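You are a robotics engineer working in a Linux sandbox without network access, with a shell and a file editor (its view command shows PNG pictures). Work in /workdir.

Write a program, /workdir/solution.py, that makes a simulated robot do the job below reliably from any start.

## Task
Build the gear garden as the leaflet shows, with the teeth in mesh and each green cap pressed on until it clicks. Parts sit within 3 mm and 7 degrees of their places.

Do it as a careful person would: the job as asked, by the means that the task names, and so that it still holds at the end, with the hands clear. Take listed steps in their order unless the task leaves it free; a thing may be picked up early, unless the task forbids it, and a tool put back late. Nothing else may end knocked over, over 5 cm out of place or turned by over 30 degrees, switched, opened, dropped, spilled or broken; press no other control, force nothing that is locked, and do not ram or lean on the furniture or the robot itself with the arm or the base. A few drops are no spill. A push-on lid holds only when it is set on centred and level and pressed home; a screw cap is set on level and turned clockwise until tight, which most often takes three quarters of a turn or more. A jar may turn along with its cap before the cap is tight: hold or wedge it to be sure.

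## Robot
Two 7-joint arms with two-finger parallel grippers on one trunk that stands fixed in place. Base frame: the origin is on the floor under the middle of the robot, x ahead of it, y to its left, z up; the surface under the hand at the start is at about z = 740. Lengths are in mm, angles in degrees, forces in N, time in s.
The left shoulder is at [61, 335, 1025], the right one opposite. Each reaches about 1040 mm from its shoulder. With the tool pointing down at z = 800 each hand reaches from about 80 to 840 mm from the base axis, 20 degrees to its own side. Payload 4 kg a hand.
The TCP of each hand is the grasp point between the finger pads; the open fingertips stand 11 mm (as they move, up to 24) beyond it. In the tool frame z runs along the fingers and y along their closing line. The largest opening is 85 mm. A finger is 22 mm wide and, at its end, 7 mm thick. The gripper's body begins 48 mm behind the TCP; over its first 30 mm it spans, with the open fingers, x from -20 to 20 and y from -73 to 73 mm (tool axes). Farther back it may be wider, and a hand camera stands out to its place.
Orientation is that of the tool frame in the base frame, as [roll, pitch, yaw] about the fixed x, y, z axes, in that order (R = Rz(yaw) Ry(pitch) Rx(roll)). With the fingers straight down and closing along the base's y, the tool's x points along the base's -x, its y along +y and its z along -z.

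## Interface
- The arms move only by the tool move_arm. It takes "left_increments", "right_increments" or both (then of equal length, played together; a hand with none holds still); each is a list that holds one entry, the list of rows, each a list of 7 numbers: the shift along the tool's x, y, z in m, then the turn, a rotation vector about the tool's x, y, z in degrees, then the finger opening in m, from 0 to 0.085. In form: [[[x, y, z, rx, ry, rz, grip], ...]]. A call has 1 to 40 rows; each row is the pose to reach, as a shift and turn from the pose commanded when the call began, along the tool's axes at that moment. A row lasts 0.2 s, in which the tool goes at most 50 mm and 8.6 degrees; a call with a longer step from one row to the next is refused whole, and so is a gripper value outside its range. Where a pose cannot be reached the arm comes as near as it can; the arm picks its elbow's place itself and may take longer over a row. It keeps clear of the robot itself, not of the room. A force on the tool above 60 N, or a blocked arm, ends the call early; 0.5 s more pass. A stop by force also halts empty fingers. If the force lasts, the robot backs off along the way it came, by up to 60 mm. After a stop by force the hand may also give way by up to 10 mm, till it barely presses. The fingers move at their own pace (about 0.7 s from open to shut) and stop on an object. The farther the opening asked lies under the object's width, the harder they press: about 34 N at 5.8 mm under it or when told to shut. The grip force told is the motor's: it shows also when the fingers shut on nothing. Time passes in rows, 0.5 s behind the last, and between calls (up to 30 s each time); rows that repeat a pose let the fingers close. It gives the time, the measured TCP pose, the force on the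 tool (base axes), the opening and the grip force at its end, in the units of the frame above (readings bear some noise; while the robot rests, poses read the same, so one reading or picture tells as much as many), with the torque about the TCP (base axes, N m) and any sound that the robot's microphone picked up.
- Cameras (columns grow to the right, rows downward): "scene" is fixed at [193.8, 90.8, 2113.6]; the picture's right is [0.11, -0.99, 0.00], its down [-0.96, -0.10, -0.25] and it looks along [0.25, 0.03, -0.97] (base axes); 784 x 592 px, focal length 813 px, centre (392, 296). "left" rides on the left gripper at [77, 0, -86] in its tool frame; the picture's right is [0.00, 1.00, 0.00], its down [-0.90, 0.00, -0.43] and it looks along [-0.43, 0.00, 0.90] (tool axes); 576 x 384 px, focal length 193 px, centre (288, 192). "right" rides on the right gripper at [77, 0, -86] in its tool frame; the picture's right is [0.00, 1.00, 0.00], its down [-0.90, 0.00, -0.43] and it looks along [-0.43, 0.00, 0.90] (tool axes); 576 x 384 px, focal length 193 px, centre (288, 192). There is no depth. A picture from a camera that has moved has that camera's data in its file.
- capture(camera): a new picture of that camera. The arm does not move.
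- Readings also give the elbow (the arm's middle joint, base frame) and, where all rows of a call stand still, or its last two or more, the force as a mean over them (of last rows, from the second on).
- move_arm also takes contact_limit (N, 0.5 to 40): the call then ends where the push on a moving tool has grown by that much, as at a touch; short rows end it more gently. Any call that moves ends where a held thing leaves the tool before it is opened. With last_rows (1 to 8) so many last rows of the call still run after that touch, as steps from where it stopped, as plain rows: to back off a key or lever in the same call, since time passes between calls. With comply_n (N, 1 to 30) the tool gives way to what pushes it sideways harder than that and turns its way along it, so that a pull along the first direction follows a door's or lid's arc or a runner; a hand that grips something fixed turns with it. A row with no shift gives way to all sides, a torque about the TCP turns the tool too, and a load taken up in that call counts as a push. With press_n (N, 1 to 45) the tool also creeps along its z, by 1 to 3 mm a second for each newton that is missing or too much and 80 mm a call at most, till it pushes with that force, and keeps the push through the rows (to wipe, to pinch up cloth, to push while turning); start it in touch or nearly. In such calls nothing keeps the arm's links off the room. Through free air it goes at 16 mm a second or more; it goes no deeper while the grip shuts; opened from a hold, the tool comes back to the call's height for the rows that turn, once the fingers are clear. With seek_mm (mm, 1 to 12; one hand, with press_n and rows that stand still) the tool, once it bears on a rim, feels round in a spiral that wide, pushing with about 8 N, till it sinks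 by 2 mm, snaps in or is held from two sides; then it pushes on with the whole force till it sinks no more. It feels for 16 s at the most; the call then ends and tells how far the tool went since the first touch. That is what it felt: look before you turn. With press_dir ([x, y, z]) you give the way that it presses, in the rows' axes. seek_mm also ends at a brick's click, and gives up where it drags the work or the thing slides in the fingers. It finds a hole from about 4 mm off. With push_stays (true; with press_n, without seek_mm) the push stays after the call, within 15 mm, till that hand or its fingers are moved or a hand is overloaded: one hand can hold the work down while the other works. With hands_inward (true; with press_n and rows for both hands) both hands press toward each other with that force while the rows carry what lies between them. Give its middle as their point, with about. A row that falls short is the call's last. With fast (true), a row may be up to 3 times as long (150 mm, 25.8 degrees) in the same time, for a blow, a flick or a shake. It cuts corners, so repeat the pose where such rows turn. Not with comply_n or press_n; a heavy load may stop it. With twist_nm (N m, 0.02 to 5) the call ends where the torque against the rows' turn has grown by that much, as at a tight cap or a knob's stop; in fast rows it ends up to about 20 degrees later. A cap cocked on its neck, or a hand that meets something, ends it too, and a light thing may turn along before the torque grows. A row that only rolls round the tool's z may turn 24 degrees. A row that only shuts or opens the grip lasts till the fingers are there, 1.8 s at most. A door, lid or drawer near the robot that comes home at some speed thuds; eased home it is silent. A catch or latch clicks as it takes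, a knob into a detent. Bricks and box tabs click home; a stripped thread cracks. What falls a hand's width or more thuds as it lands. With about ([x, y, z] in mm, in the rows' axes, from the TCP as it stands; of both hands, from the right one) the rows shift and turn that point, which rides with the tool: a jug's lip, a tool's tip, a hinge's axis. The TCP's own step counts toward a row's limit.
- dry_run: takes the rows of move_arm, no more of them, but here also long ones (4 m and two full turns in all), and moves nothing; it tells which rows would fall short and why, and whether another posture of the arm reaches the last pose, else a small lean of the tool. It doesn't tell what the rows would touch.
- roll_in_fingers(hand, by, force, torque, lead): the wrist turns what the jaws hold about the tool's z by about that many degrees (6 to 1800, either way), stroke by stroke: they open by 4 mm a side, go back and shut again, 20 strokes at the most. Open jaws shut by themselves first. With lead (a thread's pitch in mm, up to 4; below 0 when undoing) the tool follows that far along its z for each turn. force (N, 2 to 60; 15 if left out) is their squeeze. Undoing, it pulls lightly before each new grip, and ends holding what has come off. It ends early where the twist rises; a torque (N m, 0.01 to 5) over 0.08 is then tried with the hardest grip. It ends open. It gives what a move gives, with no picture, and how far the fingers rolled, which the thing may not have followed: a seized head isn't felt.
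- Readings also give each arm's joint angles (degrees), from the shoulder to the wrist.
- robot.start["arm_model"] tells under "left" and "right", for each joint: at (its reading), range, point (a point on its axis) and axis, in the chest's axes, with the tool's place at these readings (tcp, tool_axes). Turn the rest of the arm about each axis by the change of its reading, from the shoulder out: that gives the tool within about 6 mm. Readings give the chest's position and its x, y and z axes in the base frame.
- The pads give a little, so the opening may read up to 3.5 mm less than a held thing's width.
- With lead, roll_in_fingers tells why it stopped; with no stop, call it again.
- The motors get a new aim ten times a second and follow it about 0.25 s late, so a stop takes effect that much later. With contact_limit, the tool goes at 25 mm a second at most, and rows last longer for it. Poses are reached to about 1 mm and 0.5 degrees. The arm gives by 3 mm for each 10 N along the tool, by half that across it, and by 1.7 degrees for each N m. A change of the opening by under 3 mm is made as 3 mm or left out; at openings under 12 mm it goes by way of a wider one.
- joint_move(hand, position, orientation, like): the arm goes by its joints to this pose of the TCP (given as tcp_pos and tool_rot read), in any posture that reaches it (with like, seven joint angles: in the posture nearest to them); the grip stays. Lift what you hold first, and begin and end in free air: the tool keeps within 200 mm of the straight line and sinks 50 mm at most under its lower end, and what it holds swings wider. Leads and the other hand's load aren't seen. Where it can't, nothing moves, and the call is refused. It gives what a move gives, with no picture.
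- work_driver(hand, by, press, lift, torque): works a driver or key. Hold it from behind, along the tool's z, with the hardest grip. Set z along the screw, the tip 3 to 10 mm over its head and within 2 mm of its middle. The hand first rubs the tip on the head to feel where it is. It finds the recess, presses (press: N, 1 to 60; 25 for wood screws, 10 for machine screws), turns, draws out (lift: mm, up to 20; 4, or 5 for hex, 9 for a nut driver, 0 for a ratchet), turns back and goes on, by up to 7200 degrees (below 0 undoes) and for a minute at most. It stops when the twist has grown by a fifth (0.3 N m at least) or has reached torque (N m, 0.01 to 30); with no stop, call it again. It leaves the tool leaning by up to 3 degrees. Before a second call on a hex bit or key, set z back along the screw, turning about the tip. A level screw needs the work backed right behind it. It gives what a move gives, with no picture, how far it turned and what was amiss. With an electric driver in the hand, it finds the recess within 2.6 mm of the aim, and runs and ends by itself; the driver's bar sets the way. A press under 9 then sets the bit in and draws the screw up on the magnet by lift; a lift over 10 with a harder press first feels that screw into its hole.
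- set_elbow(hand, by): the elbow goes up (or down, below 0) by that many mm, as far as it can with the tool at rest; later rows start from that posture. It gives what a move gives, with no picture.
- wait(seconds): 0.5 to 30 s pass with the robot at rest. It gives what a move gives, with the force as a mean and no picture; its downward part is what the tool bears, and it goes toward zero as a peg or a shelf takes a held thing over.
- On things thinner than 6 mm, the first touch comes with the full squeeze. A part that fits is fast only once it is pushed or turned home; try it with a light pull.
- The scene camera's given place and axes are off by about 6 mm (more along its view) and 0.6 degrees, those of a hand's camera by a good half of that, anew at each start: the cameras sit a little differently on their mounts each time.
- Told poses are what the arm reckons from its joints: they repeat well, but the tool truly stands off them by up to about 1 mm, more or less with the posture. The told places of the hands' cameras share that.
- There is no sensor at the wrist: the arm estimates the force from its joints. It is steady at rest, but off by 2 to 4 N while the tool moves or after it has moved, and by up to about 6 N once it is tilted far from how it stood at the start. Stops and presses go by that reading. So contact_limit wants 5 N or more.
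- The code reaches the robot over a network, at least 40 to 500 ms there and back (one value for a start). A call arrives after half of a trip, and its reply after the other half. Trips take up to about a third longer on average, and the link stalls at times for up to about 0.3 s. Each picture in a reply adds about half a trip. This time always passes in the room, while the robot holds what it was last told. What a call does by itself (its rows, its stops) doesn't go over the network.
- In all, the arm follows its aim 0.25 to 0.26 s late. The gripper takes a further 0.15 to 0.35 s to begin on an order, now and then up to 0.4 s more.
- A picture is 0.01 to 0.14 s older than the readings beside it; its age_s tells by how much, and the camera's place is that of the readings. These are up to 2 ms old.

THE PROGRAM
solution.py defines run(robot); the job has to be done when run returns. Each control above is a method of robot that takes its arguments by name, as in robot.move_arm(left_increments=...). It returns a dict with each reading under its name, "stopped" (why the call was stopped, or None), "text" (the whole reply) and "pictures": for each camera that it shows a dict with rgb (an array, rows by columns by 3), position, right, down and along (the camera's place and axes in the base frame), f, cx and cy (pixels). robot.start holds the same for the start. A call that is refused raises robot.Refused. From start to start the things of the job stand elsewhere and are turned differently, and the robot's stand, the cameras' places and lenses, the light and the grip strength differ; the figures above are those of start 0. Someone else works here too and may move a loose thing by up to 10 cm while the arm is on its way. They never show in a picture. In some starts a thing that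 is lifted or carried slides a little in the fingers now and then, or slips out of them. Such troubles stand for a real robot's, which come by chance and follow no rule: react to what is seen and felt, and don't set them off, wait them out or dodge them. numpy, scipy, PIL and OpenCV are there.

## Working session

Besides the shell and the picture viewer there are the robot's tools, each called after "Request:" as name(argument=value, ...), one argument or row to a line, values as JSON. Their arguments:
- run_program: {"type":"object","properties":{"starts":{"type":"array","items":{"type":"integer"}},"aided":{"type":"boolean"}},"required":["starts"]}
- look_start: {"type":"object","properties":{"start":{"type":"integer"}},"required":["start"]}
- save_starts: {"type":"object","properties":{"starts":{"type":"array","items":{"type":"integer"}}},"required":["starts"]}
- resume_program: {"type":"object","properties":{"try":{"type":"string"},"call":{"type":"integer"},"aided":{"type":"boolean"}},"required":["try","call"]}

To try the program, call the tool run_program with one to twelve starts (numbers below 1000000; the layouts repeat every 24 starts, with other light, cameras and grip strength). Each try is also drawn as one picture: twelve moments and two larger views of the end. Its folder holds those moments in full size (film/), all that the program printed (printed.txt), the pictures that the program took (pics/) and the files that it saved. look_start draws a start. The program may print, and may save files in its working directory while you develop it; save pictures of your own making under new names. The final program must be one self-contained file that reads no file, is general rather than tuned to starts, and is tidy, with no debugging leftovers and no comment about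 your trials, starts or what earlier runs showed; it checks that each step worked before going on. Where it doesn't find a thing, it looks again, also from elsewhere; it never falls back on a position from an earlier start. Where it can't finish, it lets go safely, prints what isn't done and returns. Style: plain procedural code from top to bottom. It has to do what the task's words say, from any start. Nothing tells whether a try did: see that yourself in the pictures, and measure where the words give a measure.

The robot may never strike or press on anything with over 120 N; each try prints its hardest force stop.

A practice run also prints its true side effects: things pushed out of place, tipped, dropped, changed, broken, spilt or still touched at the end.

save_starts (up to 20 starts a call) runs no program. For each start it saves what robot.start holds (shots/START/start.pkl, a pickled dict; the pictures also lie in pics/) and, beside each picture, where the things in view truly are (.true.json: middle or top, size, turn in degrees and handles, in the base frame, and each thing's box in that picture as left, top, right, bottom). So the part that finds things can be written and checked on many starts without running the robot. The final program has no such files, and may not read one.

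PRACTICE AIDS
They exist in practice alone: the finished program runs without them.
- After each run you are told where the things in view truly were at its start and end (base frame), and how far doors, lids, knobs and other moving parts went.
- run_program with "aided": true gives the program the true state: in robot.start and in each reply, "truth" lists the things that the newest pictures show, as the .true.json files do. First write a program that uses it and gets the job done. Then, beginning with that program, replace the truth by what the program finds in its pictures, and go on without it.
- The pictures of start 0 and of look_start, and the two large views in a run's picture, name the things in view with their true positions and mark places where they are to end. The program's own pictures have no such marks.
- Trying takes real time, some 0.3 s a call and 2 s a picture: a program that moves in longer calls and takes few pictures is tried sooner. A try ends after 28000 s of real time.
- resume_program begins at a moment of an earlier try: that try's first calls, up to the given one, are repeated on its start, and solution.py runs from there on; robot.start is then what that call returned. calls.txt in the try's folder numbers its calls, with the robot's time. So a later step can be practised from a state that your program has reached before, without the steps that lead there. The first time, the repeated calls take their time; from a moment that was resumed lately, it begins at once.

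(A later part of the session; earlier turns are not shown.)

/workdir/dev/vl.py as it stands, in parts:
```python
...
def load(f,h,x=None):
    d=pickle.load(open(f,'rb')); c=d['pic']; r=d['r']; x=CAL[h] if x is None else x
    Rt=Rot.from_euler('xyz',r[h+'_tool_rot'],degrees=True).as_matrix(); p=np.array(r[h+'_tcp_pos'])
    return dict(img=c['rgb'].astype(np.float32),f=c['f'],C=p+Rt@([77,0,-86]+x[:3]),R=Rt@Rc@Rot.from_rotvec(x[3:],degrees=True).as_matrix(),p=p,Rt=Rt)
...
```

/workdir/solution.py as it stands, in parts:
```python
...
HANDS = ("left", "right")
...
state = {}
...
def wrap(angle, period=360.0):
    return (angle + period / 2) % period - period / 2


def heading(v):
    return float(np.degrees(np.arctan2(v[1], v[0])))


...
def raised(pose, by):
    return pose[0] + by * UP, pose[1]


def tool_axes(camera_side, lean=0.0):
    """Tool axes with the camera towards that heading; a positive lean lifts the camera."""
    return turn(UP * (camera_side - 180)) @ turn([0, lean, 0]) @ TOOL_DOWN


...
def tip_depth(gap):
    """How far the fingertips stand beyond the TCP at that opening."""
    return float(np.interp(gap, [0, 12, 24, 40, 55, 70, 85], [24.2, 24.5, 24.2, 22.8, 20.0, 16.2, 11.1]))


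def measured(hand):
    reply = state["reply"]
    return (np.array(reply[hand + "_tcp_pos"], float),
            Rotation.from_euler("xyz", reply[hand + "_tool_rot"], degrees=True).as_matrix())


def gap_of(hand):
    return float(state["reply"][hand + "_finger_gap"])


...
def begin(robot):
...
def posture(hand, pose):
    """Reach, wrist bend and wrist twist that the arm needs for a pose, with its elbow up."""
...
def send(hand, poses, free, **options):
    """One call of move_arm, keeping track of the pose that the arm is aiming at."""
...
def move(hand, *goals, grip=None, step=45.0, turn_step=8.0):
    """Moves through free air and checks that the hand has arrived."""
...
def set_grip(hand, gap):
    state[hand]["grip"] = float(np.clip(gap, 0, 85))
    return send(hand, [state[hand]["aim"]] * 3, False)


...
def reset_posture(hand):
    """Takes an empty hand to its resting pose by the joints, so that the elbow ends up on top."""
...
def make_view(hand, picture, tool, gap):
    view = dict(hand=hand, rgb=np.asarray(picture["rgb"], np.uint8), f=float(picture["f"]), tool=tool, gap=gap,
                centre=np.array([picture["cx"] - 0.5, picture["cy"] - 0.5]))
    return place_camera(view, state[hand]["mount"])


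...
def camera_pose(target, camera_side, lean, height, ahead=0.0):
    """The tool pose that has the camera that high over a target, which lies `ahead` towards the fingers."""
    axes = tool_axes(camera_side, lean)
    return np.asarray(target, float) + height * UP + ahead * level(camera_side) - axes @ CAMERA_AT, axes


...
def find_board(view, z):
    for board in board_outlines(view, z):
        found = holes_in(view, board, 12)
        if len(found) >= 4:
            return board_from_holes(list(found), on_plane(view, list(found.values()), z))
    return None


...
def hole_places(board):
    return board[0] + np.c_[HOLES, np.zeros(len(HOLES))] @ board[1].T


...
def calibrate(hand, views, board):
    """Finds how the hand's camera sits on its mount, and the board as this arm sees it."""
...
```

```bash
cd /workdir && tail -14 runs/010_start6/log.txt | cut -c1-150; python - <<'EOF'
import pickle,cv2,numpy as np
d=pickle.load(open('runs/010_start6/shots.pkl','rb'))
for i,v in enumerate(d[:-1]): print(i,v['key'],np.round(v['tool'][0],1),v['gap'],end=' | ')
ims=[]
for i in (32,33,34,35,36,40,44,45,46,50,51,len(d)-2):
    im=cv2.resize(d[i]['pic']['rgb'][130:290,190:390,::-1],None,fx=2.4,fy=2.4,interpolation=cv2.INTER_CUBIC); cv2.putText(im,'%d %s'%(i,d[i]['key']),(5,15),0,.5,(255,0,255),1); ims.append(im)
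cv2.imwrite('dev/m.png',np.vstack([np.hstack(ims[i:i+4]) for i in range(0,12,4)]))
EOF
```

```text
offset [-1.0, 0, 0]
   xy off [-0.18 -0.04]
down [622.2 234.9 835.6] [180.   0.   0.] F [2.1 0.6 1.4] gap 20.4 26.2 stopped in row 9 (left hand): the force on the tool changed by as much as was 
offset [-1.5, 0, 0]
   xy off [-0.08  0.06]
down [622.5 234.9 836.3] [-179.9    0.     0. ] F [ 1.1 -0.1  3.4] gap 20.4 26.7 stopped in row 9 (left hand): the force on the tool changed by as muc
offset [0, 0, 0]
   xy off [ 0.12 -0.44]
down [623.7 234.9 834.1] [180.   0.   0.] F [0.6 0.4 3.2] gap 20.4 26.7 stopped in row 9 (left hand): the force on the tool changed by as much as was 
press 8 {} [623.6 234.8 833.9] [-180.    -0.2    0. ] F [0.3 0.5 6.8] gap 20.4 26.6 None []
open [623.6 234.8 834. ] [180.   0.   0.] F [-0.5  0.2  2.5] gap 40.8 0.1 None []
gripped [639.7 -56.  777.8] [179.8  -0.1   0. ] F [ 0.3 -0.9  1.4] gap 20.1 26.7 None []
lifted [639.7 -55.8 860.6] [179.8  -0.1   0. ] F [ 0.7 -0.2  0.3] gap 20.1 26.9 None []
offset [0, 2.2, 0]
0 over [ 567.8  119.8 1036.2] 85.2 | 1 cal [587.  188.4 862.7] 85.2 | 2 cal [601.1 158.4 835. ] 85.2 | 3 cal [629.  153.1 835.4] 85.2 | 4 cal [583. 143. 811.] 85.2 | 5 cal [620.6 180.2 858.1] 85.2 | 6 cal [606.2 231.  810.7] 85.2 | 7 cal [614.7 207.8 835.4] 85.2 | 8 cal [641.2 197.1 834.7] 85.2 | 9 above [495.1 -78.4 843.5] 32.5 | 10 around [495.  -78.  794.1] 32.5 | 11 gripped [495.  -77.9 794. ] 11.6 | 12 lifted [495.6 -78.  860.2] 11.6 | 13 down [623.  237.4 815.9] 11.6 | 14 down [623.2 236.2 816. ] 11.6 | 15 down [624.2 235.4 802.8] 11.6 | 16 down [626.  234.6 815.7] 11.6 | 17 down [624.  235.  802.9] 11.6 | 18 down [623.8 235.4 802.9] 11.6 | 19 down [622.2 235.4 816. ] 11.6 | 20 down [621.8 235.4 815.9] 11.6 | 21 down [626.4 234.9 815.9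] 11.6 | 22 open [624.7 236.1 798.6] 30.4 | 23 left [624.8 235.1 857.3] 30.4 | 24 above [427.5 -68.1 834.4] 30.4 | 25 around [427.7 -68.4 784.9] 30.4 | 26 gripped [427.8 -68.3 785.3] 11.6 | 27 lifted [428.1 -67.6 860. ] 11.6 | 28 down [584.9 267.9 806.4] 11.6 | 29 open [585.1 267.9 806.5] 30.4 | 30 left [584.6 267.6 866.1] 30.4 | 31 above [631.6 380.2 835.9] 44.4 | 32 around [630.7 379.9 786.8] 44.4 | 33 gripped [630.7 379.8 787. ] 18.9 | 34 lifted [631.2 379.9 860.6] 18.9 | 35 down [623.3 236.8 838.3] 18.9 | 36 down [623.8 236.  838.1] 18.9 | 37 down [623.6 235.7 837.7] 18.9 | 38 down [625.9 235.1 838.1] 18.9 | 39 down [625.3 234.8 834.9] 20.4 | 40 down [624.4 234.9 834.8] 20.4 | 41 down [622.2 234.9 835.6] 20.4 | 42 down [622.5 234.9 836.3] 20.4 | 43 down [623.7 234.9 834.1] 20.4 | 44 open [623.6 234.8 834. ] 40.8 | 45 left [623.4 235.1 894.1] 40.8 | 46 above [639.8 -56.6 827.7] 40.8 | 47 around [639.7 -56.  777.4] 40.8 | 48 gripped [639.7 -56.  777.8] 20.1 | 49 lifted [639.7 -55.8 860.6] 20.1 | Traceback (most recent call last):
  File "<stdin>", line 6, in <module>
KeyError: 'pic'
```

View /workdir/dev/m.png

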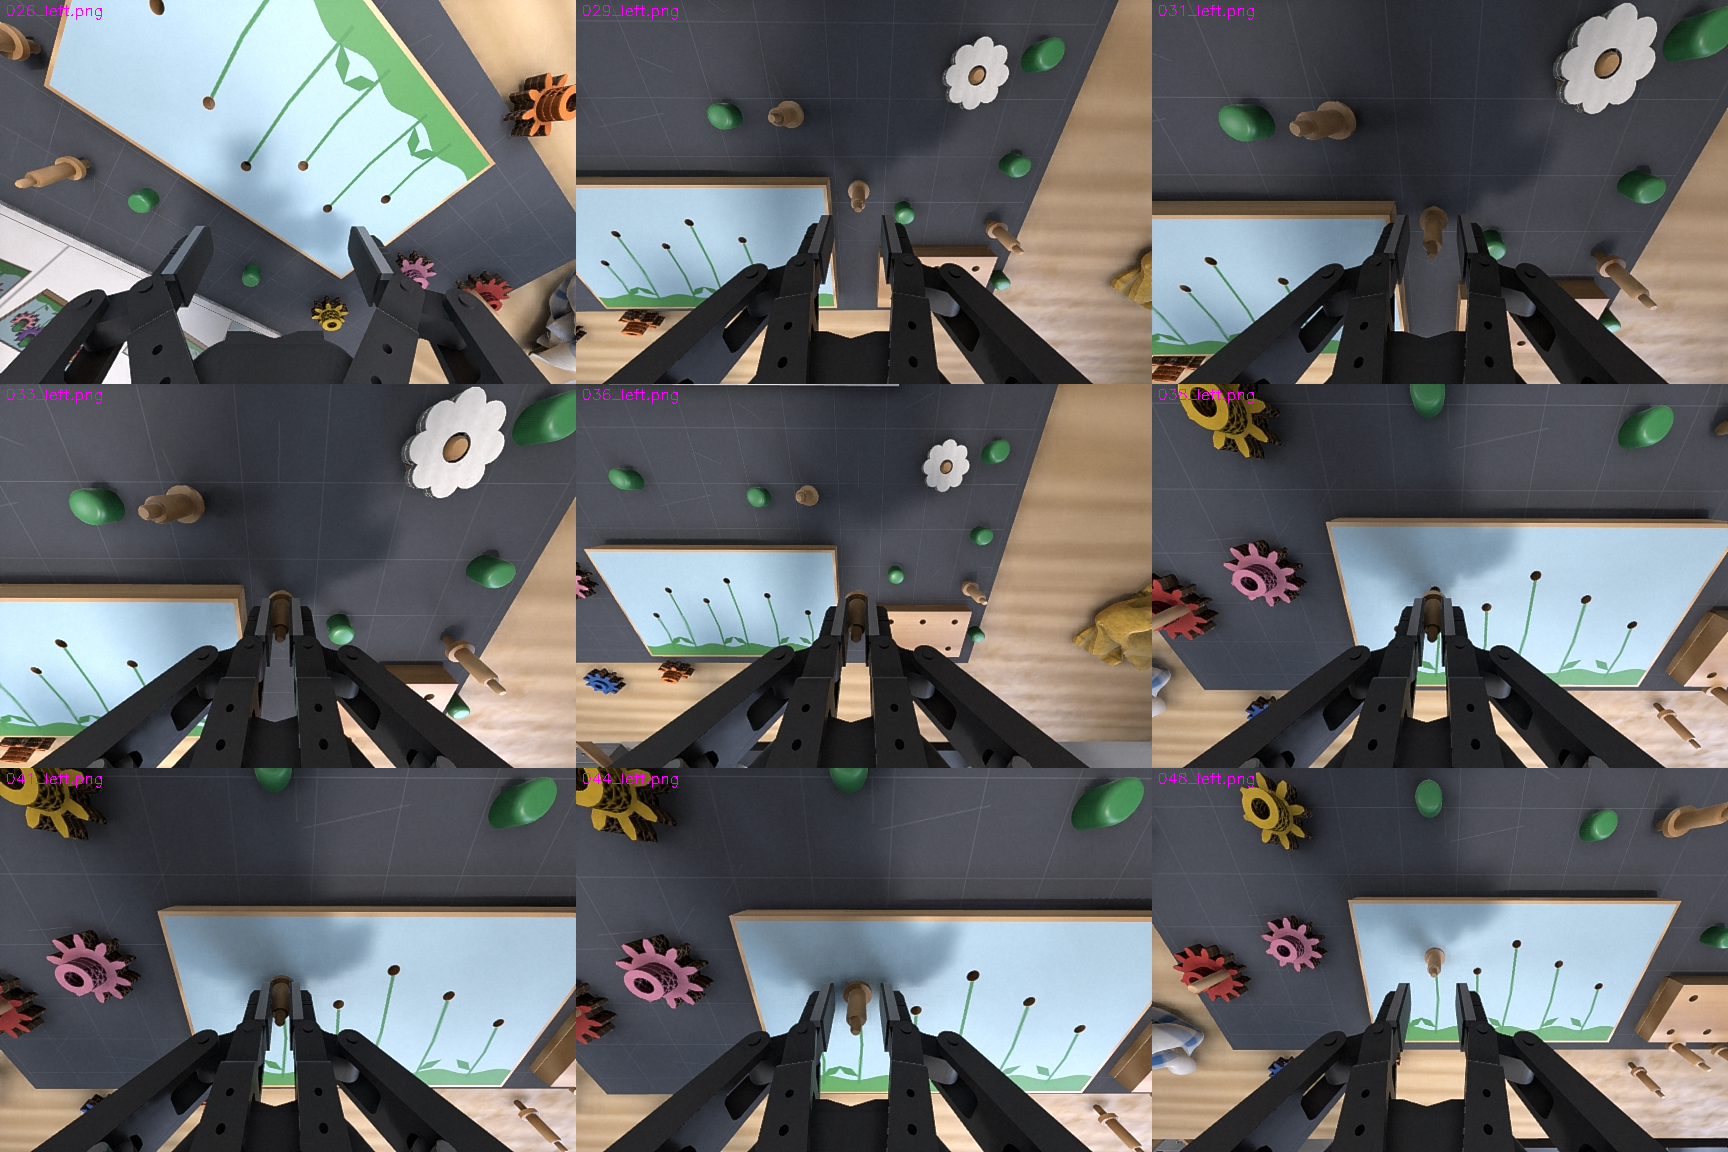

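```bash
cd /workdir && rm -f dev/m.png; python - <<'EOF'
import pickle,cv2,numpy as np
d=pickle.load(open('runs/010_start6/shots.pkl','rb'))
ims=[]
for i in (31,32,33,34,35,38,39,43,44,45,47,49):
    im=cv2.resize(d[i]['pic']['rgb'][130:290,190:390,::-1],None,fx=2.4,fy=2.4,interpolation=cv2.INTER_CUBIC); cv2.putText(im,'%d %s'%(i,d[i]['key']),(5,15),0,.5,(255,0,255),1); ims.append(im)
cv2.imwrite('dev/m.png',np.vstack([np.hstack(ims[i:i+4]) for i in range(0,12,4)]))
EOF
```

```text
(no output)
```

View /workdir/dev/m.png

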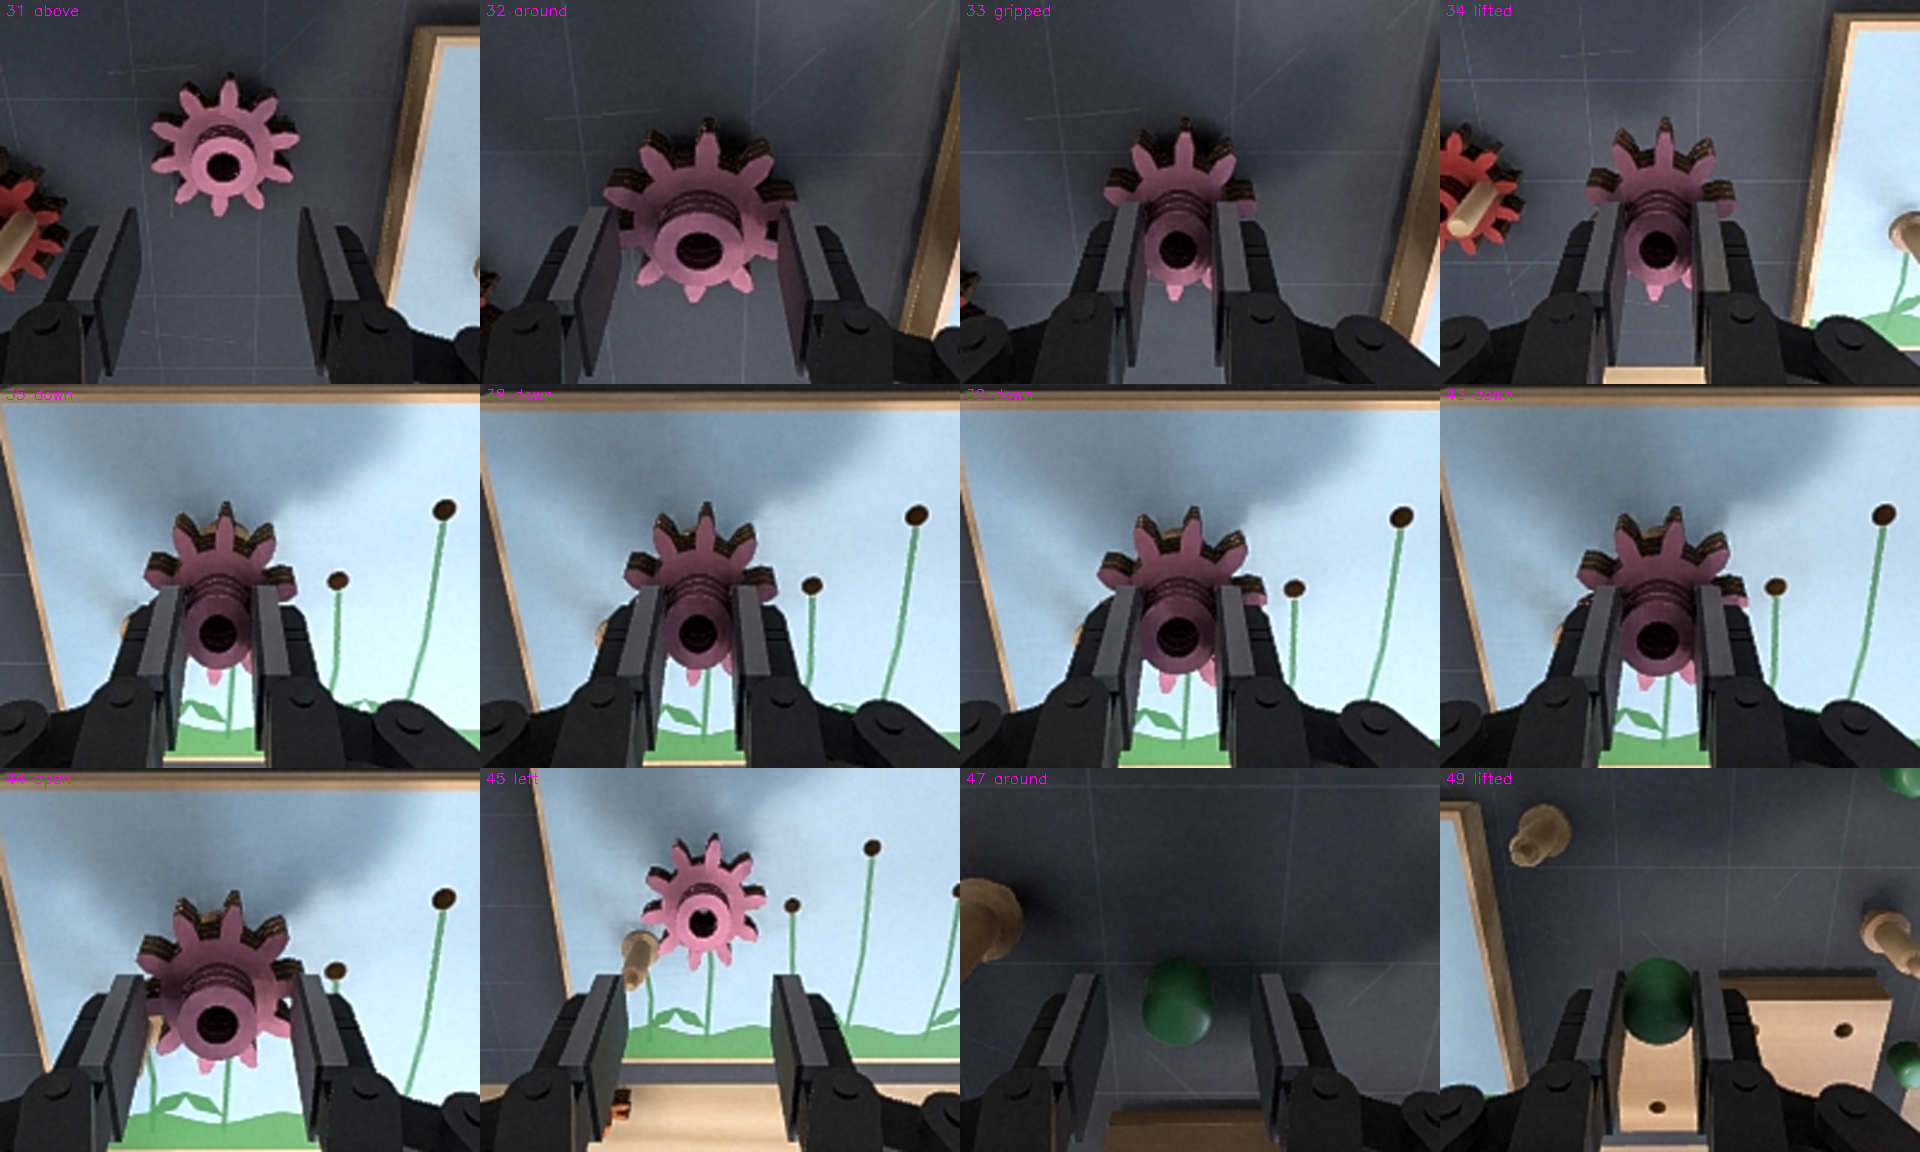

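```bash
cd /workdir && cat > dev/e6.py <<'EOF'

def run(robot):
    LOG=open('log.txt','w')
    def log(*a,**k): print(*a,file=LOG,flush=True,**k)
    np.set_printoptions(precision=2,suppress=True,linewidth=220)
    begin(robot)
    T={t['name']:t for t in robot.start['truth']}
    for h in HANDS: reset_posture(h)
    for name in ('pink gear','yellow gear','purple gear','orange gear','red gear','blue gear','daisy disc'):
        t=T.get(name)
        if not t or t['tilt']>2: continue
        h='left' if name!='daisy disc' else 'right'
        foot=t['foot_top_z'][0]; w=24 if h=='left' else 44
        side=0
        if name=='red gear': side=wrap(t['yaw'],180)
        R=tool_axes(side); g=np.array([*t['centre'][:2],foot+(12.8 if h=='left' else 0)+tip_depth(w)])
        if posture(h,(g+[0,0,60],R))[0]>722: log(name,'far'); continue
        move(h,(np.array([*g[:2],g[2]+60]),R),grip=w+14); move(h,(g,R))
        log(name,t['yaw'])
        for d in (0,.5,1,1.5,2,2.5,3,3.5,4,5,6,w):
            r=set_grip(h,w-d); heard=[l for l in r['text'].split('\n') if 'heard' in l]
            z=''
            if d<=1.5 and not heard:
                move(h,(g+[0,0,8],R)); c=robot.capture(camera=h); z=[x['foot_top_z'][0]-foot for x in c['truth'] if x['name']==name]; r2=state['reply']; z=(z,r2[h+'_finger_gap'],r2[h+'_gripper_force']); move(h,(g,R))
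            log('   ask',w-d,'gap',r[h+'_finger_gap'],'F',r[h+'_gripper_force'],heard,z)
            set_grip(h,w+8)
            if heard: break
        move(h,(g+[0,0,60],R))
EOF
cat src/*.py dev/e6.py > solution.py
```

```text
(no output)
```

Request:
run_program(
  starts=[6,11],
  aided=true,
)

```text
start 6: the program ran to its end; ended at 259 s after 159 calls; force stops 0; side effects: gears pink broken; picture: runs/011_start6/film.png
truly, at the start (base frame, mm): wooden axle middle [495.0, -78.0, 774.0], turned 11.0 degrees; red gear middle [596.0, 482.0, 770.0], turned -79.0 degrees; wooden axle middle [428.0, -68.0, 765.0], turned 131.0 degrees; yellow gear middle [741.0, 359.0, 761.0], turned 142.0 degrees; wooden axle middle [484.0, -145.0, 774.0], turned 163.0 degrees; blue gear middle [416.0, 462.0, 748.0], turned 57.0 degrees; wooden axle middle [736.0, 45.0, 774.0], turned -46.0 degrees; orange gear middle [453.0, 310.0, 757.0], turned 150.0 degrees; wooden axle middle [669.0, -9.0, 774.0], turned -51.0 degrees; purple gear middle [750.0, 505.0, 761.0], turned 171.0 degrees; wooden axle middle [624.0, -154.0, 774.0], turned 153.0 degrees; pink gear middle [631.0, 380.0, 761.0], turned -5.0 degrees; daisy disc middle [763.0, -95.0, 765.0], turned -90.0 degrees; axle cap middle [734.0, 102.0, 757.0], turned -86.0 degrees; axle cap middle [692.0, -155.0, 757.0], turned 46.0 degrees; axle cap middle [640.0, -56.0, 757.0], turned 128.0 degrees
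truly, at the end (base frame, mm): wooden axle middle [495.0, -78.0, 774.0], turned 11.0 degrees; red gear middle [595.0, 483.0, 770.0], turned -80.0 degrees; wooden axle middle [428.0, -68.0, 765.0], turned 131.0 degrees; yellow gear middle [741.0, 360.0, 761.0], turned 141.0 degrees; wooden axle middle [484.0, -145.0, 774.0], turned 163.0 degrees; blue gear middle [416.0, 461.0, 748.0], turned 57.0 degrees; wooden axle middle [736.0, 45.0, 774.0], turned -46.0 degrees; orange gear middle [453.0, 310.0, 757.0], turned 150.0 degrees; wooden axle middle [669.0, -9.0, 774.0], turned -51.0 degrees; purple gear middle [750.0, 505.0, 761.0], turned 171.0 degrees; wooden axle middle [624.0, -154.0, 774.0], turned 153.0 degrees; pink gear middle [631.0, 380.0, 761.0], turned -7.0 degrees; daisy disc middle [763.0, -95.0, 765.0], turned -90.0 degrees; axle cap middle [734.0, 102.0, 757.0], turned -86.0 degrees; axle cap middle [692.0, -155.0, 757.0], turned 46.0 degrees; axle cap middle [640.0, -56.0, 757.0], turned 128.0 degrees

start 11: the program ran to its end; ended at 338 s after 228 calls; force stops 0; side effects: gears yellow broken; picture: runs/011_start11/film.png
truly, at the start (base frame, mm): wooden axle middle [403.0, -18.0, 748.0], turned 108.0 degrees; red gear middle [626.0, 458.0, 770.0], turned 177.0 degrees; wooden axle middle [479.0, -100.0, 774.0], turned -78.0 degrees; yellow gear middle [599.0, 373.0, 761.0], turned -108.0 degrees; wooden axle middle [689.0, -118.0, 774.0], turned -5.0 degrees; blue gear middle [708.0, 383.0, 757.0], turned 102.0 degrees; wooden axle middle [744.0, 145.0, 774.0], turned 170.0 degrees; orange gear middle [419.0, 294.0, 752.0], turned -126.0 degrees; wooden axle middle [609.0, -176.0, 774.0], turned 48.0 degrees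; purple gear middle [729.0, 475.0, 761.0], turned -22.0 degrees; wooden axle middle [712.0, -194.0, 774.0], turned -73.0 degrees; pink gear middle [380.0, 391.0, 752.0], turned -136.0 degrees; daisy disc middle [763.0, -95.0, 765.0], turned -90.0 degrees; axle cap middle [617.0, -138.0, 757.0], turned 93.0 degrees; axle cap middle [743.0, 46.0, 757.0], turned 85.0 degrees; axle cap middle [726.0, -38.0, 757.0], turned 0.0 degrees
truly, at the end (base frame, mm): wooden axle middle [403.0, -18.0, 748.0], turned 108.0 degrees; red gear middle [626.0, 458.0, 770.0], turned 176.0 degrees; wooden axle middle [479.0, -100.0, 774.0], turned -78.0 degrees; yellow gear middle [599.0, 373.0, 761.0], turned -105.0 degrees; blue gear middle [707.0, 383.0, 757.0], turned 102.0 degrees; wooden axle middle [744.0, 145.0, 774.0], turned 170.0 degrees; orange gear middle [419.0, 294.0, 752.0], turned -127.0 degrees; wooden axle middle [609.0, -176.0, 774.0], turned 48.0 degrees; purple gear middle [729.0, 475.0, 761.0], turned -18.0 degrees; pink gear middle [380.0, 391.0, 752.0], turned -135.0 degrees; daisy disc middle [763.0, -95.0, 765.0], turned -90.0 degrees; axle cap middle [617.0, -138.0, 757.0], turned 93.0 degrees; axle cap middle [743.0, 46.0, 757.0], turned 85.0 degrees; axle cap middle [726.0, -38.0, 757.0], turned 0.0 degrees; axle cap middle [676.0, -20.0, 757.0], turned -105.0 degrees; axle cap middle [751.0, 199.0, 757.0], turned 99.0 degrees
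```

```bash
cd /workdir && cat runs/011_start*/log.txt | cut -c1-200
```

```text
pink gear -136.0
   ask 24 gap 23.6 F 0.1 [] ([0.0], 23.6, 0.0)
   ask 23.5 gap 23.6 F 0.0 [] ([0.0], 23.6, 0.1)
   ask 23 gap 23.2 F 1.6 [] ([8.0], 23.2, 1.6)
   ask 22.5 gap 23.2 F 3.0 [] ([7.0], 23.2, 3.1)
   ask 22 gap 23.2 F 3.2 [] 
   ask 21.5 gap 23.2 F 7.1 [] 
   ask 21 gap 23.2 F 7.3 [] 
   ask 20.5 gap 23.2 F 6.9 [] 
   ask 20 gap 23.2 F 10.2 [] 
   ask 19 gap 23.2 F 13.9 [] 
   ask 18 gap 23.2 F 17.6 [] 
   ask 0 gap 23.2 F 36.0 [] 
yellow gear -108.0
   ask 24 gap 24.4 F 0.2 [] ([0.0], 24.4, 0.0)
   ask 23.5 gap 23.6 F 0.4 [] ([8.0], 23.6, 0.1)
   ask 23 gap 23.6 F 0.1 [] ([0.0], 23.2, 0.2)
   ask 22.5 gap 22.8 F 1.5 [] ([9.0], 22.8, 1.0)
   ask 22 gap 22.3 F 1.6 [] 
   ask 21.5 gap 22.3 F 2.3 [] 
   ask 21 gap 22.1 F 3.2 [] 
   ask 20.5 gap 20.8 F 1.4 ['heard: crack'] 
purple gear -22.0
   ask 24 gap 23.6 F 0.0 [] ([0.0], 23.6, 0.0)
   ask 23.5 gap 23.6 F 0.0 [] ([0.0], 23.6, 0.1)
   ask 23 gap 23.6 F 2.3 [] ([9.0], 23.6, 2.3)
   ask 22.5 gap 23.6 F 2.9 [] ([8.0], 23.6, 3.6)
   ask 22 gap 23.6 F 3.1 [] 
   ask 21.5 gap 23.6 F 6.4 [] 
   ask 21 gap 23.6 F 7.5 [] 
   ask 20.5 gap 23.6 F 10.0 [] 
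   ask 20 gap 23.6 F 10.8 [] 
   ask 19 gap 23.6 F 14.2 [] 
   ask 18 gap 23.6 F 20.9 [] 
   ask 0 gap 23.6 F 36.0 [] 
orange gear -126.0
   ask 24 gap 24.4 F 0.0 [] ([0.0], 24.4, 0.2)
   ask 23.5 gap 23.6 F 0.5 [] ([8.0], 23.6, 1.0)
   ask 23 gap 23.2 F 1.3 [] ([8.0], 23.2, 1.5)
   ask 22.5 gap 22.8 F 2.4 [] ([8.0], 22.8, 2.8)
   ask 22 gap 22.8 F 2.2 [] 
   ask 21.5 gap 22.8 F 2.6 [] 
   ask 21 gap 22.3 F 5.1 [] 
   ask 20.5 gap 22.1 F 7.0 [] 
   ask 20 gap 22.1 F 6.9 [] 
   ask 19 gap 21.6 F 8.4 [] 
   ask 18 gap 20.8 F 12.4 [] 
   ask 0 gap 20.8 F 35.5 [] 
red gear 177.0
   ask 24 gap 24.0 F 0.6 [] ([9.0], 24.0, 0.8)
   ask 23.5 gap 24.0 F 0.4 [] ([8.0], 24.0, 0.5)
   ask 23 gap 23.6 F 1.6 [] ([8.0], 23.6, 1.8)
   ask 22.5 gap 23.2 F 2.7 [] ([7.0], 23.2, 1.9)
   ask 22 gap 23.2 F 3.0 [] 
   ask 21.5 gap 22.8 F 5.5 [] 
   ask 21 gap 22.8 F 4.5 [] 
   ask 20.5 gap 22.8 F 5.9 [] 
   ask 20 gap 22.3 F 7.6 [] 
   ask 19 gap 22.1 F 9.2 [] 
   ask 18 gap 21.6 F 12.6 [] 
   ask 0 gap 21.1 F 35.4 [] 
blue gear 102.0
   ask 24 gap 24.0 F 0.0 [] ([0.0], 24.0, 0.0)
   ask 23.5 gap 24.0 F 0.1 [] ([0.0], 24.0, 0.2)
   ask 23 gap 23.6 F 2.0 [] ([8.0], 23.6, 1.8)
   ask 22.5 gap 23.6 F 3.6 [] ([8.0], 23.6, 2.8)
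   ask 22 gap 23.2 F 20.6 [] 
   ask 21.5 gap 23.2 F 21.4 [] 
   ask 21 gap 23.2 F 21.4 [] 
   ask 20.5 gap 23.2 F 17.1 [] 
   ask 20 gap 23.2 F 17.2 [] 
   ask 19 gap 23.2 F 17.1 [] 
   ask 18 gap 23.2 F 21.1 [] 
   ask 0 gap 23.2 F 35.6 [] 
daisy disc far
pink gear -5.0
   ask 24 gap 24.5 F 0.1 [] ([0.0], 24.5, 0.1)
   ask 23.5 gap 24.0 F 0.9 [] ([8.0], 24.0, 1.0)
   ask 23 gap 23.1 F 1.3 [] ([8.0], 23.1, 1.3)
   ask 22.5 gap 23.1 F 2.3 [] ([8.0], 23.1, 1.7)
   ask 22 gap 23.1 F 2.2 [] 
   ask 21.5 gap 22.4 F 5.1 [] 
   ask 21 gap 21.9 F 4.4 [] 
   ask 20.5 gap 21.9 F 6.4 [] 
   ask 20 gap 21.9 F 7.2 [] 
   ask 19 gap 21.6 F 9.6 [] 
   ask 18 gap 21.2 F 10.7 [] 
   ask 0 gap 18.9 F 26.5 ['heard: crack'] 
yellow gear 142.0
   ask 24 gap 24.0 F 0.0 [] ([0.0], 24.0, 0.1)
   ask 23.5 gap 24.0 F 0.0 [] ([0.0], 24.0, 0.0)
   ask 23 gap 23.6 F 0.7 [] ([8.0], 23.6, 1.3)
   ask 22.5 gap 23.1 F 2.1 [] ([8.0], 23.1, 1.6)
   ask 22 gap 23.1 F 2.3 [] 
   ask 21.5 gap 22.8 F 3.6 [] 
   ask 21 gap 22.4 F 4.8 [] 
   ask 20.5 gap 22.4 F 6.1 [] 
   ask 20 gap 21.9 F 7.7 [] 
   ask 19 gap 21.6 F 10.4 [] 
   ask 18 gap 21.2 F 11.5 [] 
   ask 0 gap 20.7 F 26.9 [] 
purple gear far
red gear -79.0
   ask 24 gap 24.0 F 0.5 [] ([8.0], 24.0, 0.1)
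   ask 23.5 gap 24.0 F 0.0 [] ([0.0], 24.0, 0.0)
   ask 23 gap 23.6 F 1.3 [] ([8.0], 23.6, 1.0)
   ask 22.5 gap 23.6 F 2.2 [] ([8.0], 23.6, 1.9)
   ask 22 gap 25.7 F 1.6 [] 
   ask 21.5 gap 21.9 F 8.4 [] 
   ask 21 gap 22.4 F 5.1 [] 
   ask 20.5 gap 22.4 F 5.1 [] 
   ask 20 gap 21.9 F 7.3 [] 
   ask 19 gap 21.9 F 9.0 [] 
   ask 18 gap 21.6 F 12.8 [] 
   ask 0 gap 20.7 F 26.4 [] 
blue gear 57.0
   ask 24 gap 24.0 F 0.1 [] ([0.0], 24.0, 0.0)
   ask 23.5 gap 24.0 F 2.1 [] ([8.0], 24.0, 1.8)
   ask 23 gap 24.0 F 1.9 [] ([7.0], 24.0, 2.5)
   ask 22.5 gap 22.4 F 0.1 [] ([0.0], 22.4, 0.0)
   ask 22 gap 22.4 F 0.0 [] 
   ask 21.5 gap 21.6 F 0.0 [] 
   ask 21 gap 20.7 F 0.4 [] 
   ask 20.5 gap 20.7 F 0.6 [] 
   ask 20 gap 20.1 F 0.2 [] 
   ask 19 gap 18.9 F 0.7 [] 
   ask 18 gap 18.0 F 0.0 [] 
   ask 0 gap 0.0 F 17.1 [] 
daisy disc far
```

```bash
cd /workdir && cat > dev/e6.py <<'EOF'

def run(robot):
    LOG=open('log.txt','w')
    def log(*a,**k): print(*a,file=LOG,flush=True,**k)
    np.set_printoptions(precision=2,suppress=True,linewidth=220)
    begin(robot)
    T={t['name']:t for t in robot.start['truth']}
    for h in HANDS: reset_posture(h)
    h='left'
    def test(asks,openby):
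        o=[]
        for a in asks:
            r=set_grip(h,a); heard=[l for l in r['text'].split('\n') if 'heard' in l]
            o.append('%.1f>%.1f %.1fN%s'%(a,r[h+'_finger_gap'],r[h+'_gripper_force'],heard or ''))
            set_grip(h,openby)
        return ' | '.join(o)
    for name,N in (('pink gear',10),('yellow gear',8),('purple gear',12),('blue gear',10)):
        t=T.get(name)
        if not t or t['tilt']>2: continue
        foot=t['foot_top_z'][0]; c=np.array([*t['centre'][:2],foot])
        def at(side,z,w): return (c+[0,0,z+tip_depth(w)],tool_axes(side))
        if posture(h,at(0,70,24))[0]>722: log(name,'far'); continue
        tip=2.5*N+4; log(name,t['yaw'])
        move(h,at(0,70,24),grip=min(85,2*tip+12))
        for mode,off,w in (('two teeth',180/N,2*tip*np.cos(np.pi/N)+1),('one tooth',0,2*tip)):
            side=wrap(t['yaw']+off+90,360/N)
            move(h,at(side,30,w),at(side,2,w)); log('  ',mode,round(side),test([w-1,w-2,w-4,w-6,0] if off else [w-1,w-2,w-4],min(85,w+10)))
            move(h,at(side,30,w))
        if name!='blue gear':
          set_grip(h,32)
          for side,z in ((0,13.5),(12,13.5),(25,13.5),(45,13.5),(90,13.5),(0,16),(0,19)):
            move(h,at(side,z,24)); log('   hub',side,z,test([21.5],32))
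        move(h,at(0,70,24))
EOF
cat src/*.py dev/e6.py > solution.py
```

```text
(no output)
```

Request:
run_program(
  starts=[6,11],
  aided=true,
)

```text
start 6: the program ran to its end; ended at 293 s after 156 calls; force stops 0; side effects: gears yellow broken; gears purple broken; gears pink broken; picture: runs/012_start6/film.png
truly, at the start (base frame, mm): wooden axle middle [495.0, -78.0, 774.0], turned 11.0 degrees; red gear middle [596.0, 482.0, 770.0], turned -79.0 degrees; wooden axle middle [428.0, -68.0, 765.0], turned 131.0 degrees; yellow gear middle [741.0, 359.0, 761.0], turned 142.0 degrees; wooden axle middle [484.0, -145.0, 774.0], turned 163.0 degrees; blue gear middle [416.0, 462.0, 748.0], turned 57.0 degrees; wooden axle middle [736.0, 45.0, 774.0], turned -46.0 degrees; orange gear middle [453.0, 310.0, 757.0], turned 150.0 degrees; wooden axle middle [669.0, -9.0, 774.0], turned -51.0 degrees; purple gear middle [750.0, 505.0, 761.0], turned 171.0 degrees; wooden axle middle [624.0, -154.0, 774.0], turned 153.0 degrees; pink gear middle [631.0, 380.0, 761.0], turned -5.0 degrees; daisy disc middle [763.0, -95.0, 765.0], turned -90.0 degrees; axle cap middle [734.0, 102.0, 757.0], turned -86.0 degrees; axle cap middle [692.0, -155.0, 757.0], turned 46.0 degrees; axle cap middle [640.0, -56.0, 757.0], turned 128.0 degrees
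truly, at the end (base frame, mm): wooden axle middle [495.0, -78.0, 774.0], turned 11.0 degrees; red gear middle [596.0, 482.0, 770.0], turned -79.0 degrees; wooden axle middle [428.0, -68.0, 765.0], turned 131.0 degrees; yellow gear middle [741.0, 360.0, 761.0], turned 142.0 degrees; wooden axle middle [484.0, -145.0, 774.0], turned 163.0 degrees; blue gear middle [417.0, 463.0, 748.0], turned 57.0 degrees; wooden axle middle [736.0, 45.0, 774.0], turned -46.0 degrees; orange gear middle [453.0, 310.0, 757.0], turned 150.0 degrees; wooden axle middle [669.0, -9.0, 774.0], turned -51.0 degrees; purple gear middle [750.0, 505.0, 761.0], turned 171.0 degrees; wooden axle middle [624.0, -154.0, 774.0], turned 153.0 degrees; pink gear middle [632.0, 381.0, 761.0], turned -5.0 degrees; daisy disc middle [763.0, -95.0, 765.0], turned -90.0 degrees; axle cap middle [734.0, 102.0, 757.0], turned -86.0 degrees; axle cap middle [692.0, -155.0, 757.0], turned 46.0 degrees; axle cap middle [640.0, -56.0, 757.0], turned 128.0 degrees

start 11: the program crashed; ended at 20 s after 6 calls; force stops 0; side effects: gears pink is still touched; picture: runs/012_start11/film.png
truly, at the start (base frame, mm): wooden axle middle [403.0, -18.0, 748.0], turned 108.0 degrees; red gear middle [626.0, 458.0, 770.0], turned 177.0 degrees; wooden axle middle [479.0, -100.0, 774.0], turned -78.0 degrees; yellow gear middle [599.0, 373.0, 761.0], turned -108.0 degrees; wooden axle middle [689.0, -118.0, 774.0], turned -5.0 degrees; blue gear middle [708.0, 383.0, 757.0], turned 102.0 degrees; wooden axle middle [744.0, 145.0, 774.0], turned 170.0 degrees; orange gear middle [419.0, 294.0, 752.0], turned -126.0 degrees; wooden axle middle [609.0, -176.0, 774.0], turned 48.0 degrees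; purple gear middle [729.0, 475.0, 761.0], turned -22.0 degrees; wooden axle middle [712.0, -194.0, 774.0], turned -73.0 degrees; pink gear middle [380.0, 391.0, 752.0], turned -136.0 degrees; daisy disc middle [763.0, -95.0, 765.0], turned -90.0 degrees; axle cap middle [617.0, -138.0, 757.0], turned 93.0 degrees; axle cap middle [743.0, 46.0, 757.0], turned 85.0 degrees; axle cap middle [726.0, -38.0, 757.0], turned 0.0 degrees
truly, at the end (base frame, mm): wooden axle middle [403.0, -18.0, 748.0], turned 108.0 degrees; red gear middle [626.0, 458.0, 770.0], turned 177.0 degrees; wooden axle middle [479.0, -100.0, 774.0], turned -78.0 degrees; yellow gear middle [599.0, 373.0, 761.0], turned -108.0 degrees; wooden axle middle [689.0, -118.0, 774.0], turned -5.0 degrees; blue gear middle [708.0, 383.0, 757.0], turned 102.0 degrees; wooden axle middle [744.0, 145.0, 774.0], turned 170.0 degrees; orange gear middle [419.0, 294.0, 752.0], turned -126.0 degrees; wooden axle middle [609.0, -176.0, 774.0], turned 48.0 degrees; purple gear middle [729.0, 475.0, 761.0], turned -22.0 degrees; wooden axle middle [712.0, -194.0, 774.0], turned -73.0 degrees; pink gear middle [400.0, 452.0, 752.0], turned -131.0 degrees; daisy disc middle [763.0, -95.0, 765.0], turned -90.0 degrees; axle cap middle [617.0, -138.0, 757.0], turned 93.0 degrees; axle cap middle [743.0, 46.0, 757.0], turned 85.0 degrees; axle cap middle [676.0, -20.0, 757.0], turned -105.0 degrees
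Traceback (most recent call last):
  File "solution.py", line 465, in run
    move(h,at(side,30,w),at(side,2,w)); log('  ',mode,round(side),test([w-1,w-2,w-4,w-6,0] if off else [w-1,w-2,w-4],min(85,w+10)))
    ~~~~^^^^^^^^^^^^^^^^^^^^^^^^^^^^^^
  File "solution.py", line 218, in move
    raise Trouble("the %s hand fell short of its goal" % hand)
<run_path>.Trouble: the left hand fell short of its goal
```

```bash
cd /workdir && cat runs/012_start*/log.txt | cut -c1-200
```

```text
pink gear -136.0
pink gear -5.0
   two teeth -5 55.2>55.6 0.5N | 54.2>54.4 0.1N | 52.2>52.9 2.9N | 50.2>50.0 0.5N | 0.0>39.3 21.0N['heard: crack']
   one tooth 13 57.0>56.8 0.1N | 56.0>55.6 0.0N | 54.0>53.6 0.1N
   hub 0 13.5 21.5>21.6 0.0N
   hub 12 13.5 21.5>21.6 0.0N
   hub 25 13.5 21.5>21.6 0.1N
   hub 45 13.5 21.5>21.9 0.3N
   hub 90 13.5 21.5>22.4 4.8N
   hub 0 16 21.5>21.2 0.1N
   hub 0 19 21.5>21.2 0.1N
yellow gear 142.0
   two teeth -16 44.3>44.9 1.2N | 43.3>43.5 0.2N | 41.3>41.7 0.1N['heard: crack'] | 39.3>40.5 2.8N | 0.0>32.8 20.3N
   one tooth 7 47.0>46.8 0.1N | 46.0>46.1 0.0N | 44.0>44.0 0.1N
   hub 0 13.5 21.5>21.9 0.1N
   hub 12 13.5 21.5>21.9 0.1N
   hub 25 13.5 21.5>21.9 0.0N
   hub 45 13.5 21.5>29.9 0.0N
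   hub 90 13.5 21.5>21.9 1.1N
   hub 0 16 21.5>21.9 0.2N
   hub 0 19 21.5>21.9 0.1N
purple gear 171.0
   two teeth 6 65.7>66.5 0.7N | 64.7>65.3 0.0N | 62.7>63.9 2.9N | 60.7>62.7 5.1N | 0.0>51.7 24.3N['heard: crack']
   one tooth -9 67.0>66.8 0.1N | 66.0>65.6 0.1N | 64.0>64.8 0.1N
   hub 0 13.5 21.5>21.2 0.0N
   hub 12 13.5 21.5>21.2 0.1N
   hub 25 13.5 21.5>21.2 0.1N
   hub 45 13.5 21.5>21.9 2.4N
   hub 90 13.5 21.5>23.6 7.9N
   hub 0 16 21.5>21.2 0.1N
   hub 0 19 21.5>21.2 0.0N
blue gear 57.0
   two teeth -15 55.2>55.9 1.8N | 54.2>55.9 16.5N | 52.2>55.9 17.8N | 50.2>55.9 16.2N | 0.0>55.9 26.3N
   one tooth 3 57.0>58.0 2.5N | 56.0>58.0 16.8N | 54.0>58.0 17.6N
```

```bash
cd /workdir && cat > dev/e5.py <<'EOF'

import pickle
def run(robot):
    LOG=open('log.txt','w')
    def log(*a): print(*a,file=LOG,flush=True)
    np.set_printoptions(precision=2,suppress=True,linewidth=220)
    begin(robot); out=[]; T=[]
    def shot(h,key):
        c=robot.capture(camera=h); T[:]=c['truth']; v=make_view(h,c['pictures'][h],measured(h),gap_of(h))
        out.append(dict(key=key,hand=h,pic=dict(rgb=v['rgb'],f=v['f'],cx=288.,cy=192.),tool=v['tool'],gap=v['gap'])); return v
    def near(p): return min(T,key=lambda t:np.linalg.norm(np.array(t['centre'])-p))
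    def rep(tag):
        r=state['reply']; log(len(out),tag,np.array(r['left_tcp_pos']),'F',np.array(r['left_force']),'gap',r['left_finger_gap'],r['left_gripper_force'],(r['stopped'] or '')[:50],[l for l in r['text'].split('\n') if 'heard' in l or 'since' in l])
    for h in HANDS: reset_posture(h)
    h='left'
    move(h,camera_pose([620,120,740],0,15,400)); board=find_board(shot(h,'over'),771.)
    holes=hole_places(board); sh=state[h]['shoulder']; mid=holes[1:5].mean(0); az=heading(mid-sh); views=[]
    for side,lean,height in ((0,10,190),(65,0,150),(125,0,150),(60,25,150),(0,-15,150),(-60,25,150),(-65,0,150),(-125,0,150)):
        p=camera_pose(mid,az+side,lean,height,ahead=height*np.tan(np.radians(18-lean)))
        move(h,p); views.append(shot(h,'cal'))
    board=calibrate(h,views,board); holes=hole_places(board); log(board,state[h]['mount'])
    dz=board[0][2]-771
    def go(p,side,high,**k):
        R=tool_axes(side)
        if state[h]['aim'][0][2]<high-1: move(h,raised(state[h]['aim'],high-state[h]['aim'][0][2]))
        move(h,(np.array([p[0],p[1],high]),R),**k); return R
    def pick(p,tipz,width,side=0,squeeze=0):
        R=go(p,side,865,grip=width+16); shot(h,'above'); t=near([*p,760]); p=t['centre']; log('pick',t['name'],p,t['yaw'])
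        g=np.array([p[0],p[1],tipz+dz+tip_depth(width)])
        move(h,(g+[0,0,30],R),(g,R)); shot(h,'around'); set_grip(h,squeeze); rep('gripped'); shot(h,'gripped')
        move(h,(g+[0,0,20],R),(np.array([*g[:2],865]),R)); rep('lifted'); shot(h,'lifted'); return t
    def down(p,z0,z1,side=0,high=865,**kw):
        R=go(p,side,high); move(h,(np.array([p[0],p[1],z0+dz]),R)); log('   xy off',measured(h)[0][:2]-p[:2])
        send(h,[(np.array([p[0],p[1],z+dz]),R) for z in np.arange(z0-2,z1-.1,-2)],False,**kw); rep('down'); shot(h,'down')
    def leave(gap):
        set_grip(h,gap); rep('open'); shot(h,'open'); move(h,raised(state[h]['aim'],50)); shot(h,'left'); log([(t['name'],t['centre'],t['yaw'],t['tilt']) for t in T if abs(t['centre'][0]-595)<80 and abs(t['centre'][1]-165)<140])
    def press(n,rows=8,**kw):
        send(h,[state[h]['aim']]*rows,False,press_n=n,**kw); rep('press %s %s'%(n,kw))
    try:
        for p,z,k in (([495,-78],749,1),([428,-68],740,0),([484,-145],749,2)):
            pick(p,z+21,12); down(holes[k],771+45.5+4,771+45.5-18,contact_limit=6)
            if measured(h)[0][2]>810: press(10,seek_mm=3)
            leave(28)
        y=pick([741,359],749+13.5,24,squeeze=22.5)
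        for off in ([0,2.2,0],[0,1.2,0],[2.2,0,0],[1.2,0,0],[-1.2,0,0],[0,0,0]):
            log('offset',off); down(holes[1]+off,807+13.5+24.3+3,775+13.5+24.3-3,contact_limit=5,high=850)
        if measured(h)[0][2]>820: press(6,seek_mm=3)
        leave(36); y=near([*holes[1][:2],787])
        r=pick([596,482],749+13.5,24,side=-79,squeeze=22.5)
        line=heading(holes[0]-holes[1]); phase=wrap(y['yaw']-line,45)
        want=line+180+15-phase*8/12; side=wrap(want-r['yaw']-79,30); log('mesh side',side)
        for extra in (15,7,0):
            down(holes[0],807+13.5+24.3+3,775+13.5+24.3-3,side=side+extra,contact_limit=5,high=865 if extra==15 else 850)
        leave(36)
        pick([640,-56],749+4,20)
        for off in ([0,2.2,0],[0,1.2,0],[2.2,0,0],[1.2,0,0],[0,0,0]):
            log('offset',off); down(holes[1]+off,807+4+24.3+3,799+4+24.3-3,contact_limit=5,high=865 if off[1]>2 else 840)
        for n in (10,15,20,25,30,35,40,45): press(n,5); shot(h,'press'); log(near([*holes[1][:2],810])['centre'])
        leave(35)
    except Exception as e: print(repr(e))
    out.append(dict(mount=state[h]['mount'],board=board,start={k:v for k,v in robot.start.items() if k not in('pictures',)}))
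    pickle.dump(out,open('shots.pkl','wb'))
EOF
cat src/*.py dev/e5.py > solution.py
```

```text
(no output)
```

Request:
run_program(
  starts=[6],
  aided=true,
)

```text
start 6: the program ran to its end; ended at 277 s after 194 calls; force stops 0; side effects: none; picture: runs/013_start6/film.png
truly, at the start (base frame, mm): wooden axle middle [495.0, -78.0, 774.0], turned 11.0 degrees; red gear middle [596.0, 482.0, 770.0], turned -79.0 degrees; wooden axle middle [428.0, -68.0, 765.0], turned 131.0 degrees; yellow gear middle [741.0, 359.0, 761.0], turned 142.0 degrees; wooden axle middle [484.0, -145.0, 774.0], turned 163.0 degrees; blue gear middle [416.0, 462.0, 748.0], turned 57.0 degrees; wooden axle middle [736.0, 45.0, 774.0], turned -46.0 degrees; orange gear middle [453.0, 310.0, 757.0], turned 150.0 degrees; wooden axle middle [669.0, -9.0, 774.0], turned -51.0 degrees; purple gear middle [750.0, 505.0, 761.0], turned 171.0 degrees; wooden axle middle [624.0, -154.0, 774.0], turned 153.0 degrees; pink gear middle [631.0, 380.0, 761.0], turned -5.0 degrees; daisy disc middle [763.0, -95.0, 765.0], turned -90.0 degrees; axle cap middle [734.0, 102.0, 757.0], turned -86.0 degrees; axle cap middle [692.0, -155.0, 757.0], turned 46.0 degrees; axle cap middle [640.0, -56.0, 757.0], turned 128.0 degrees
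truly, at the end (base frame, mm): red gear middle [586.0, 268.0, 796.0], turned 8.0 degrees; wooden axle middle [586.0, 268.0, 783.0], turned 136.0 degrees; yellow gear middle [624.0, 235.0, 787.0], turned 130.0 degrees; wooden axle middle [608.0, 192.0, 783.0], turned 163.0 degrees; blue gear middle [416.0, 462.0, 748.0], turned 57.0 degrees; wooden axle middle [736.0, 45.0, 774.0], turned -46.0 degrees; orange gear middle [453.0, 310.0, 757.0], turned 150.0 degrees; wooden axle middle [669.0, -9.0, 774.0], turned -51.0 degrees; purple gear middle [750.0, 505.0, 761.0], turned 171.0 degrees; wooden axle middle [624.0, -154.0, 774.0], turned 153.0 degrees; pink gear middle [631.0, 380.0, 761.0], turned -5.0 degrees; daisy disc middle [763.0, -95.0, 765.0], turned -90.0 degrees; axle cap middle [734.0, 102.0, 757.0], turned -86.0 degrees; axle cap middle [692.0, -155.0, 757.0], turned 46.0 degrees; axle cap middle [624.0, 235.0, 810.0], turned 113.0 degrees; axle cap middle [777.0, -147.0, 757.0], turned -148.0 degrees
```

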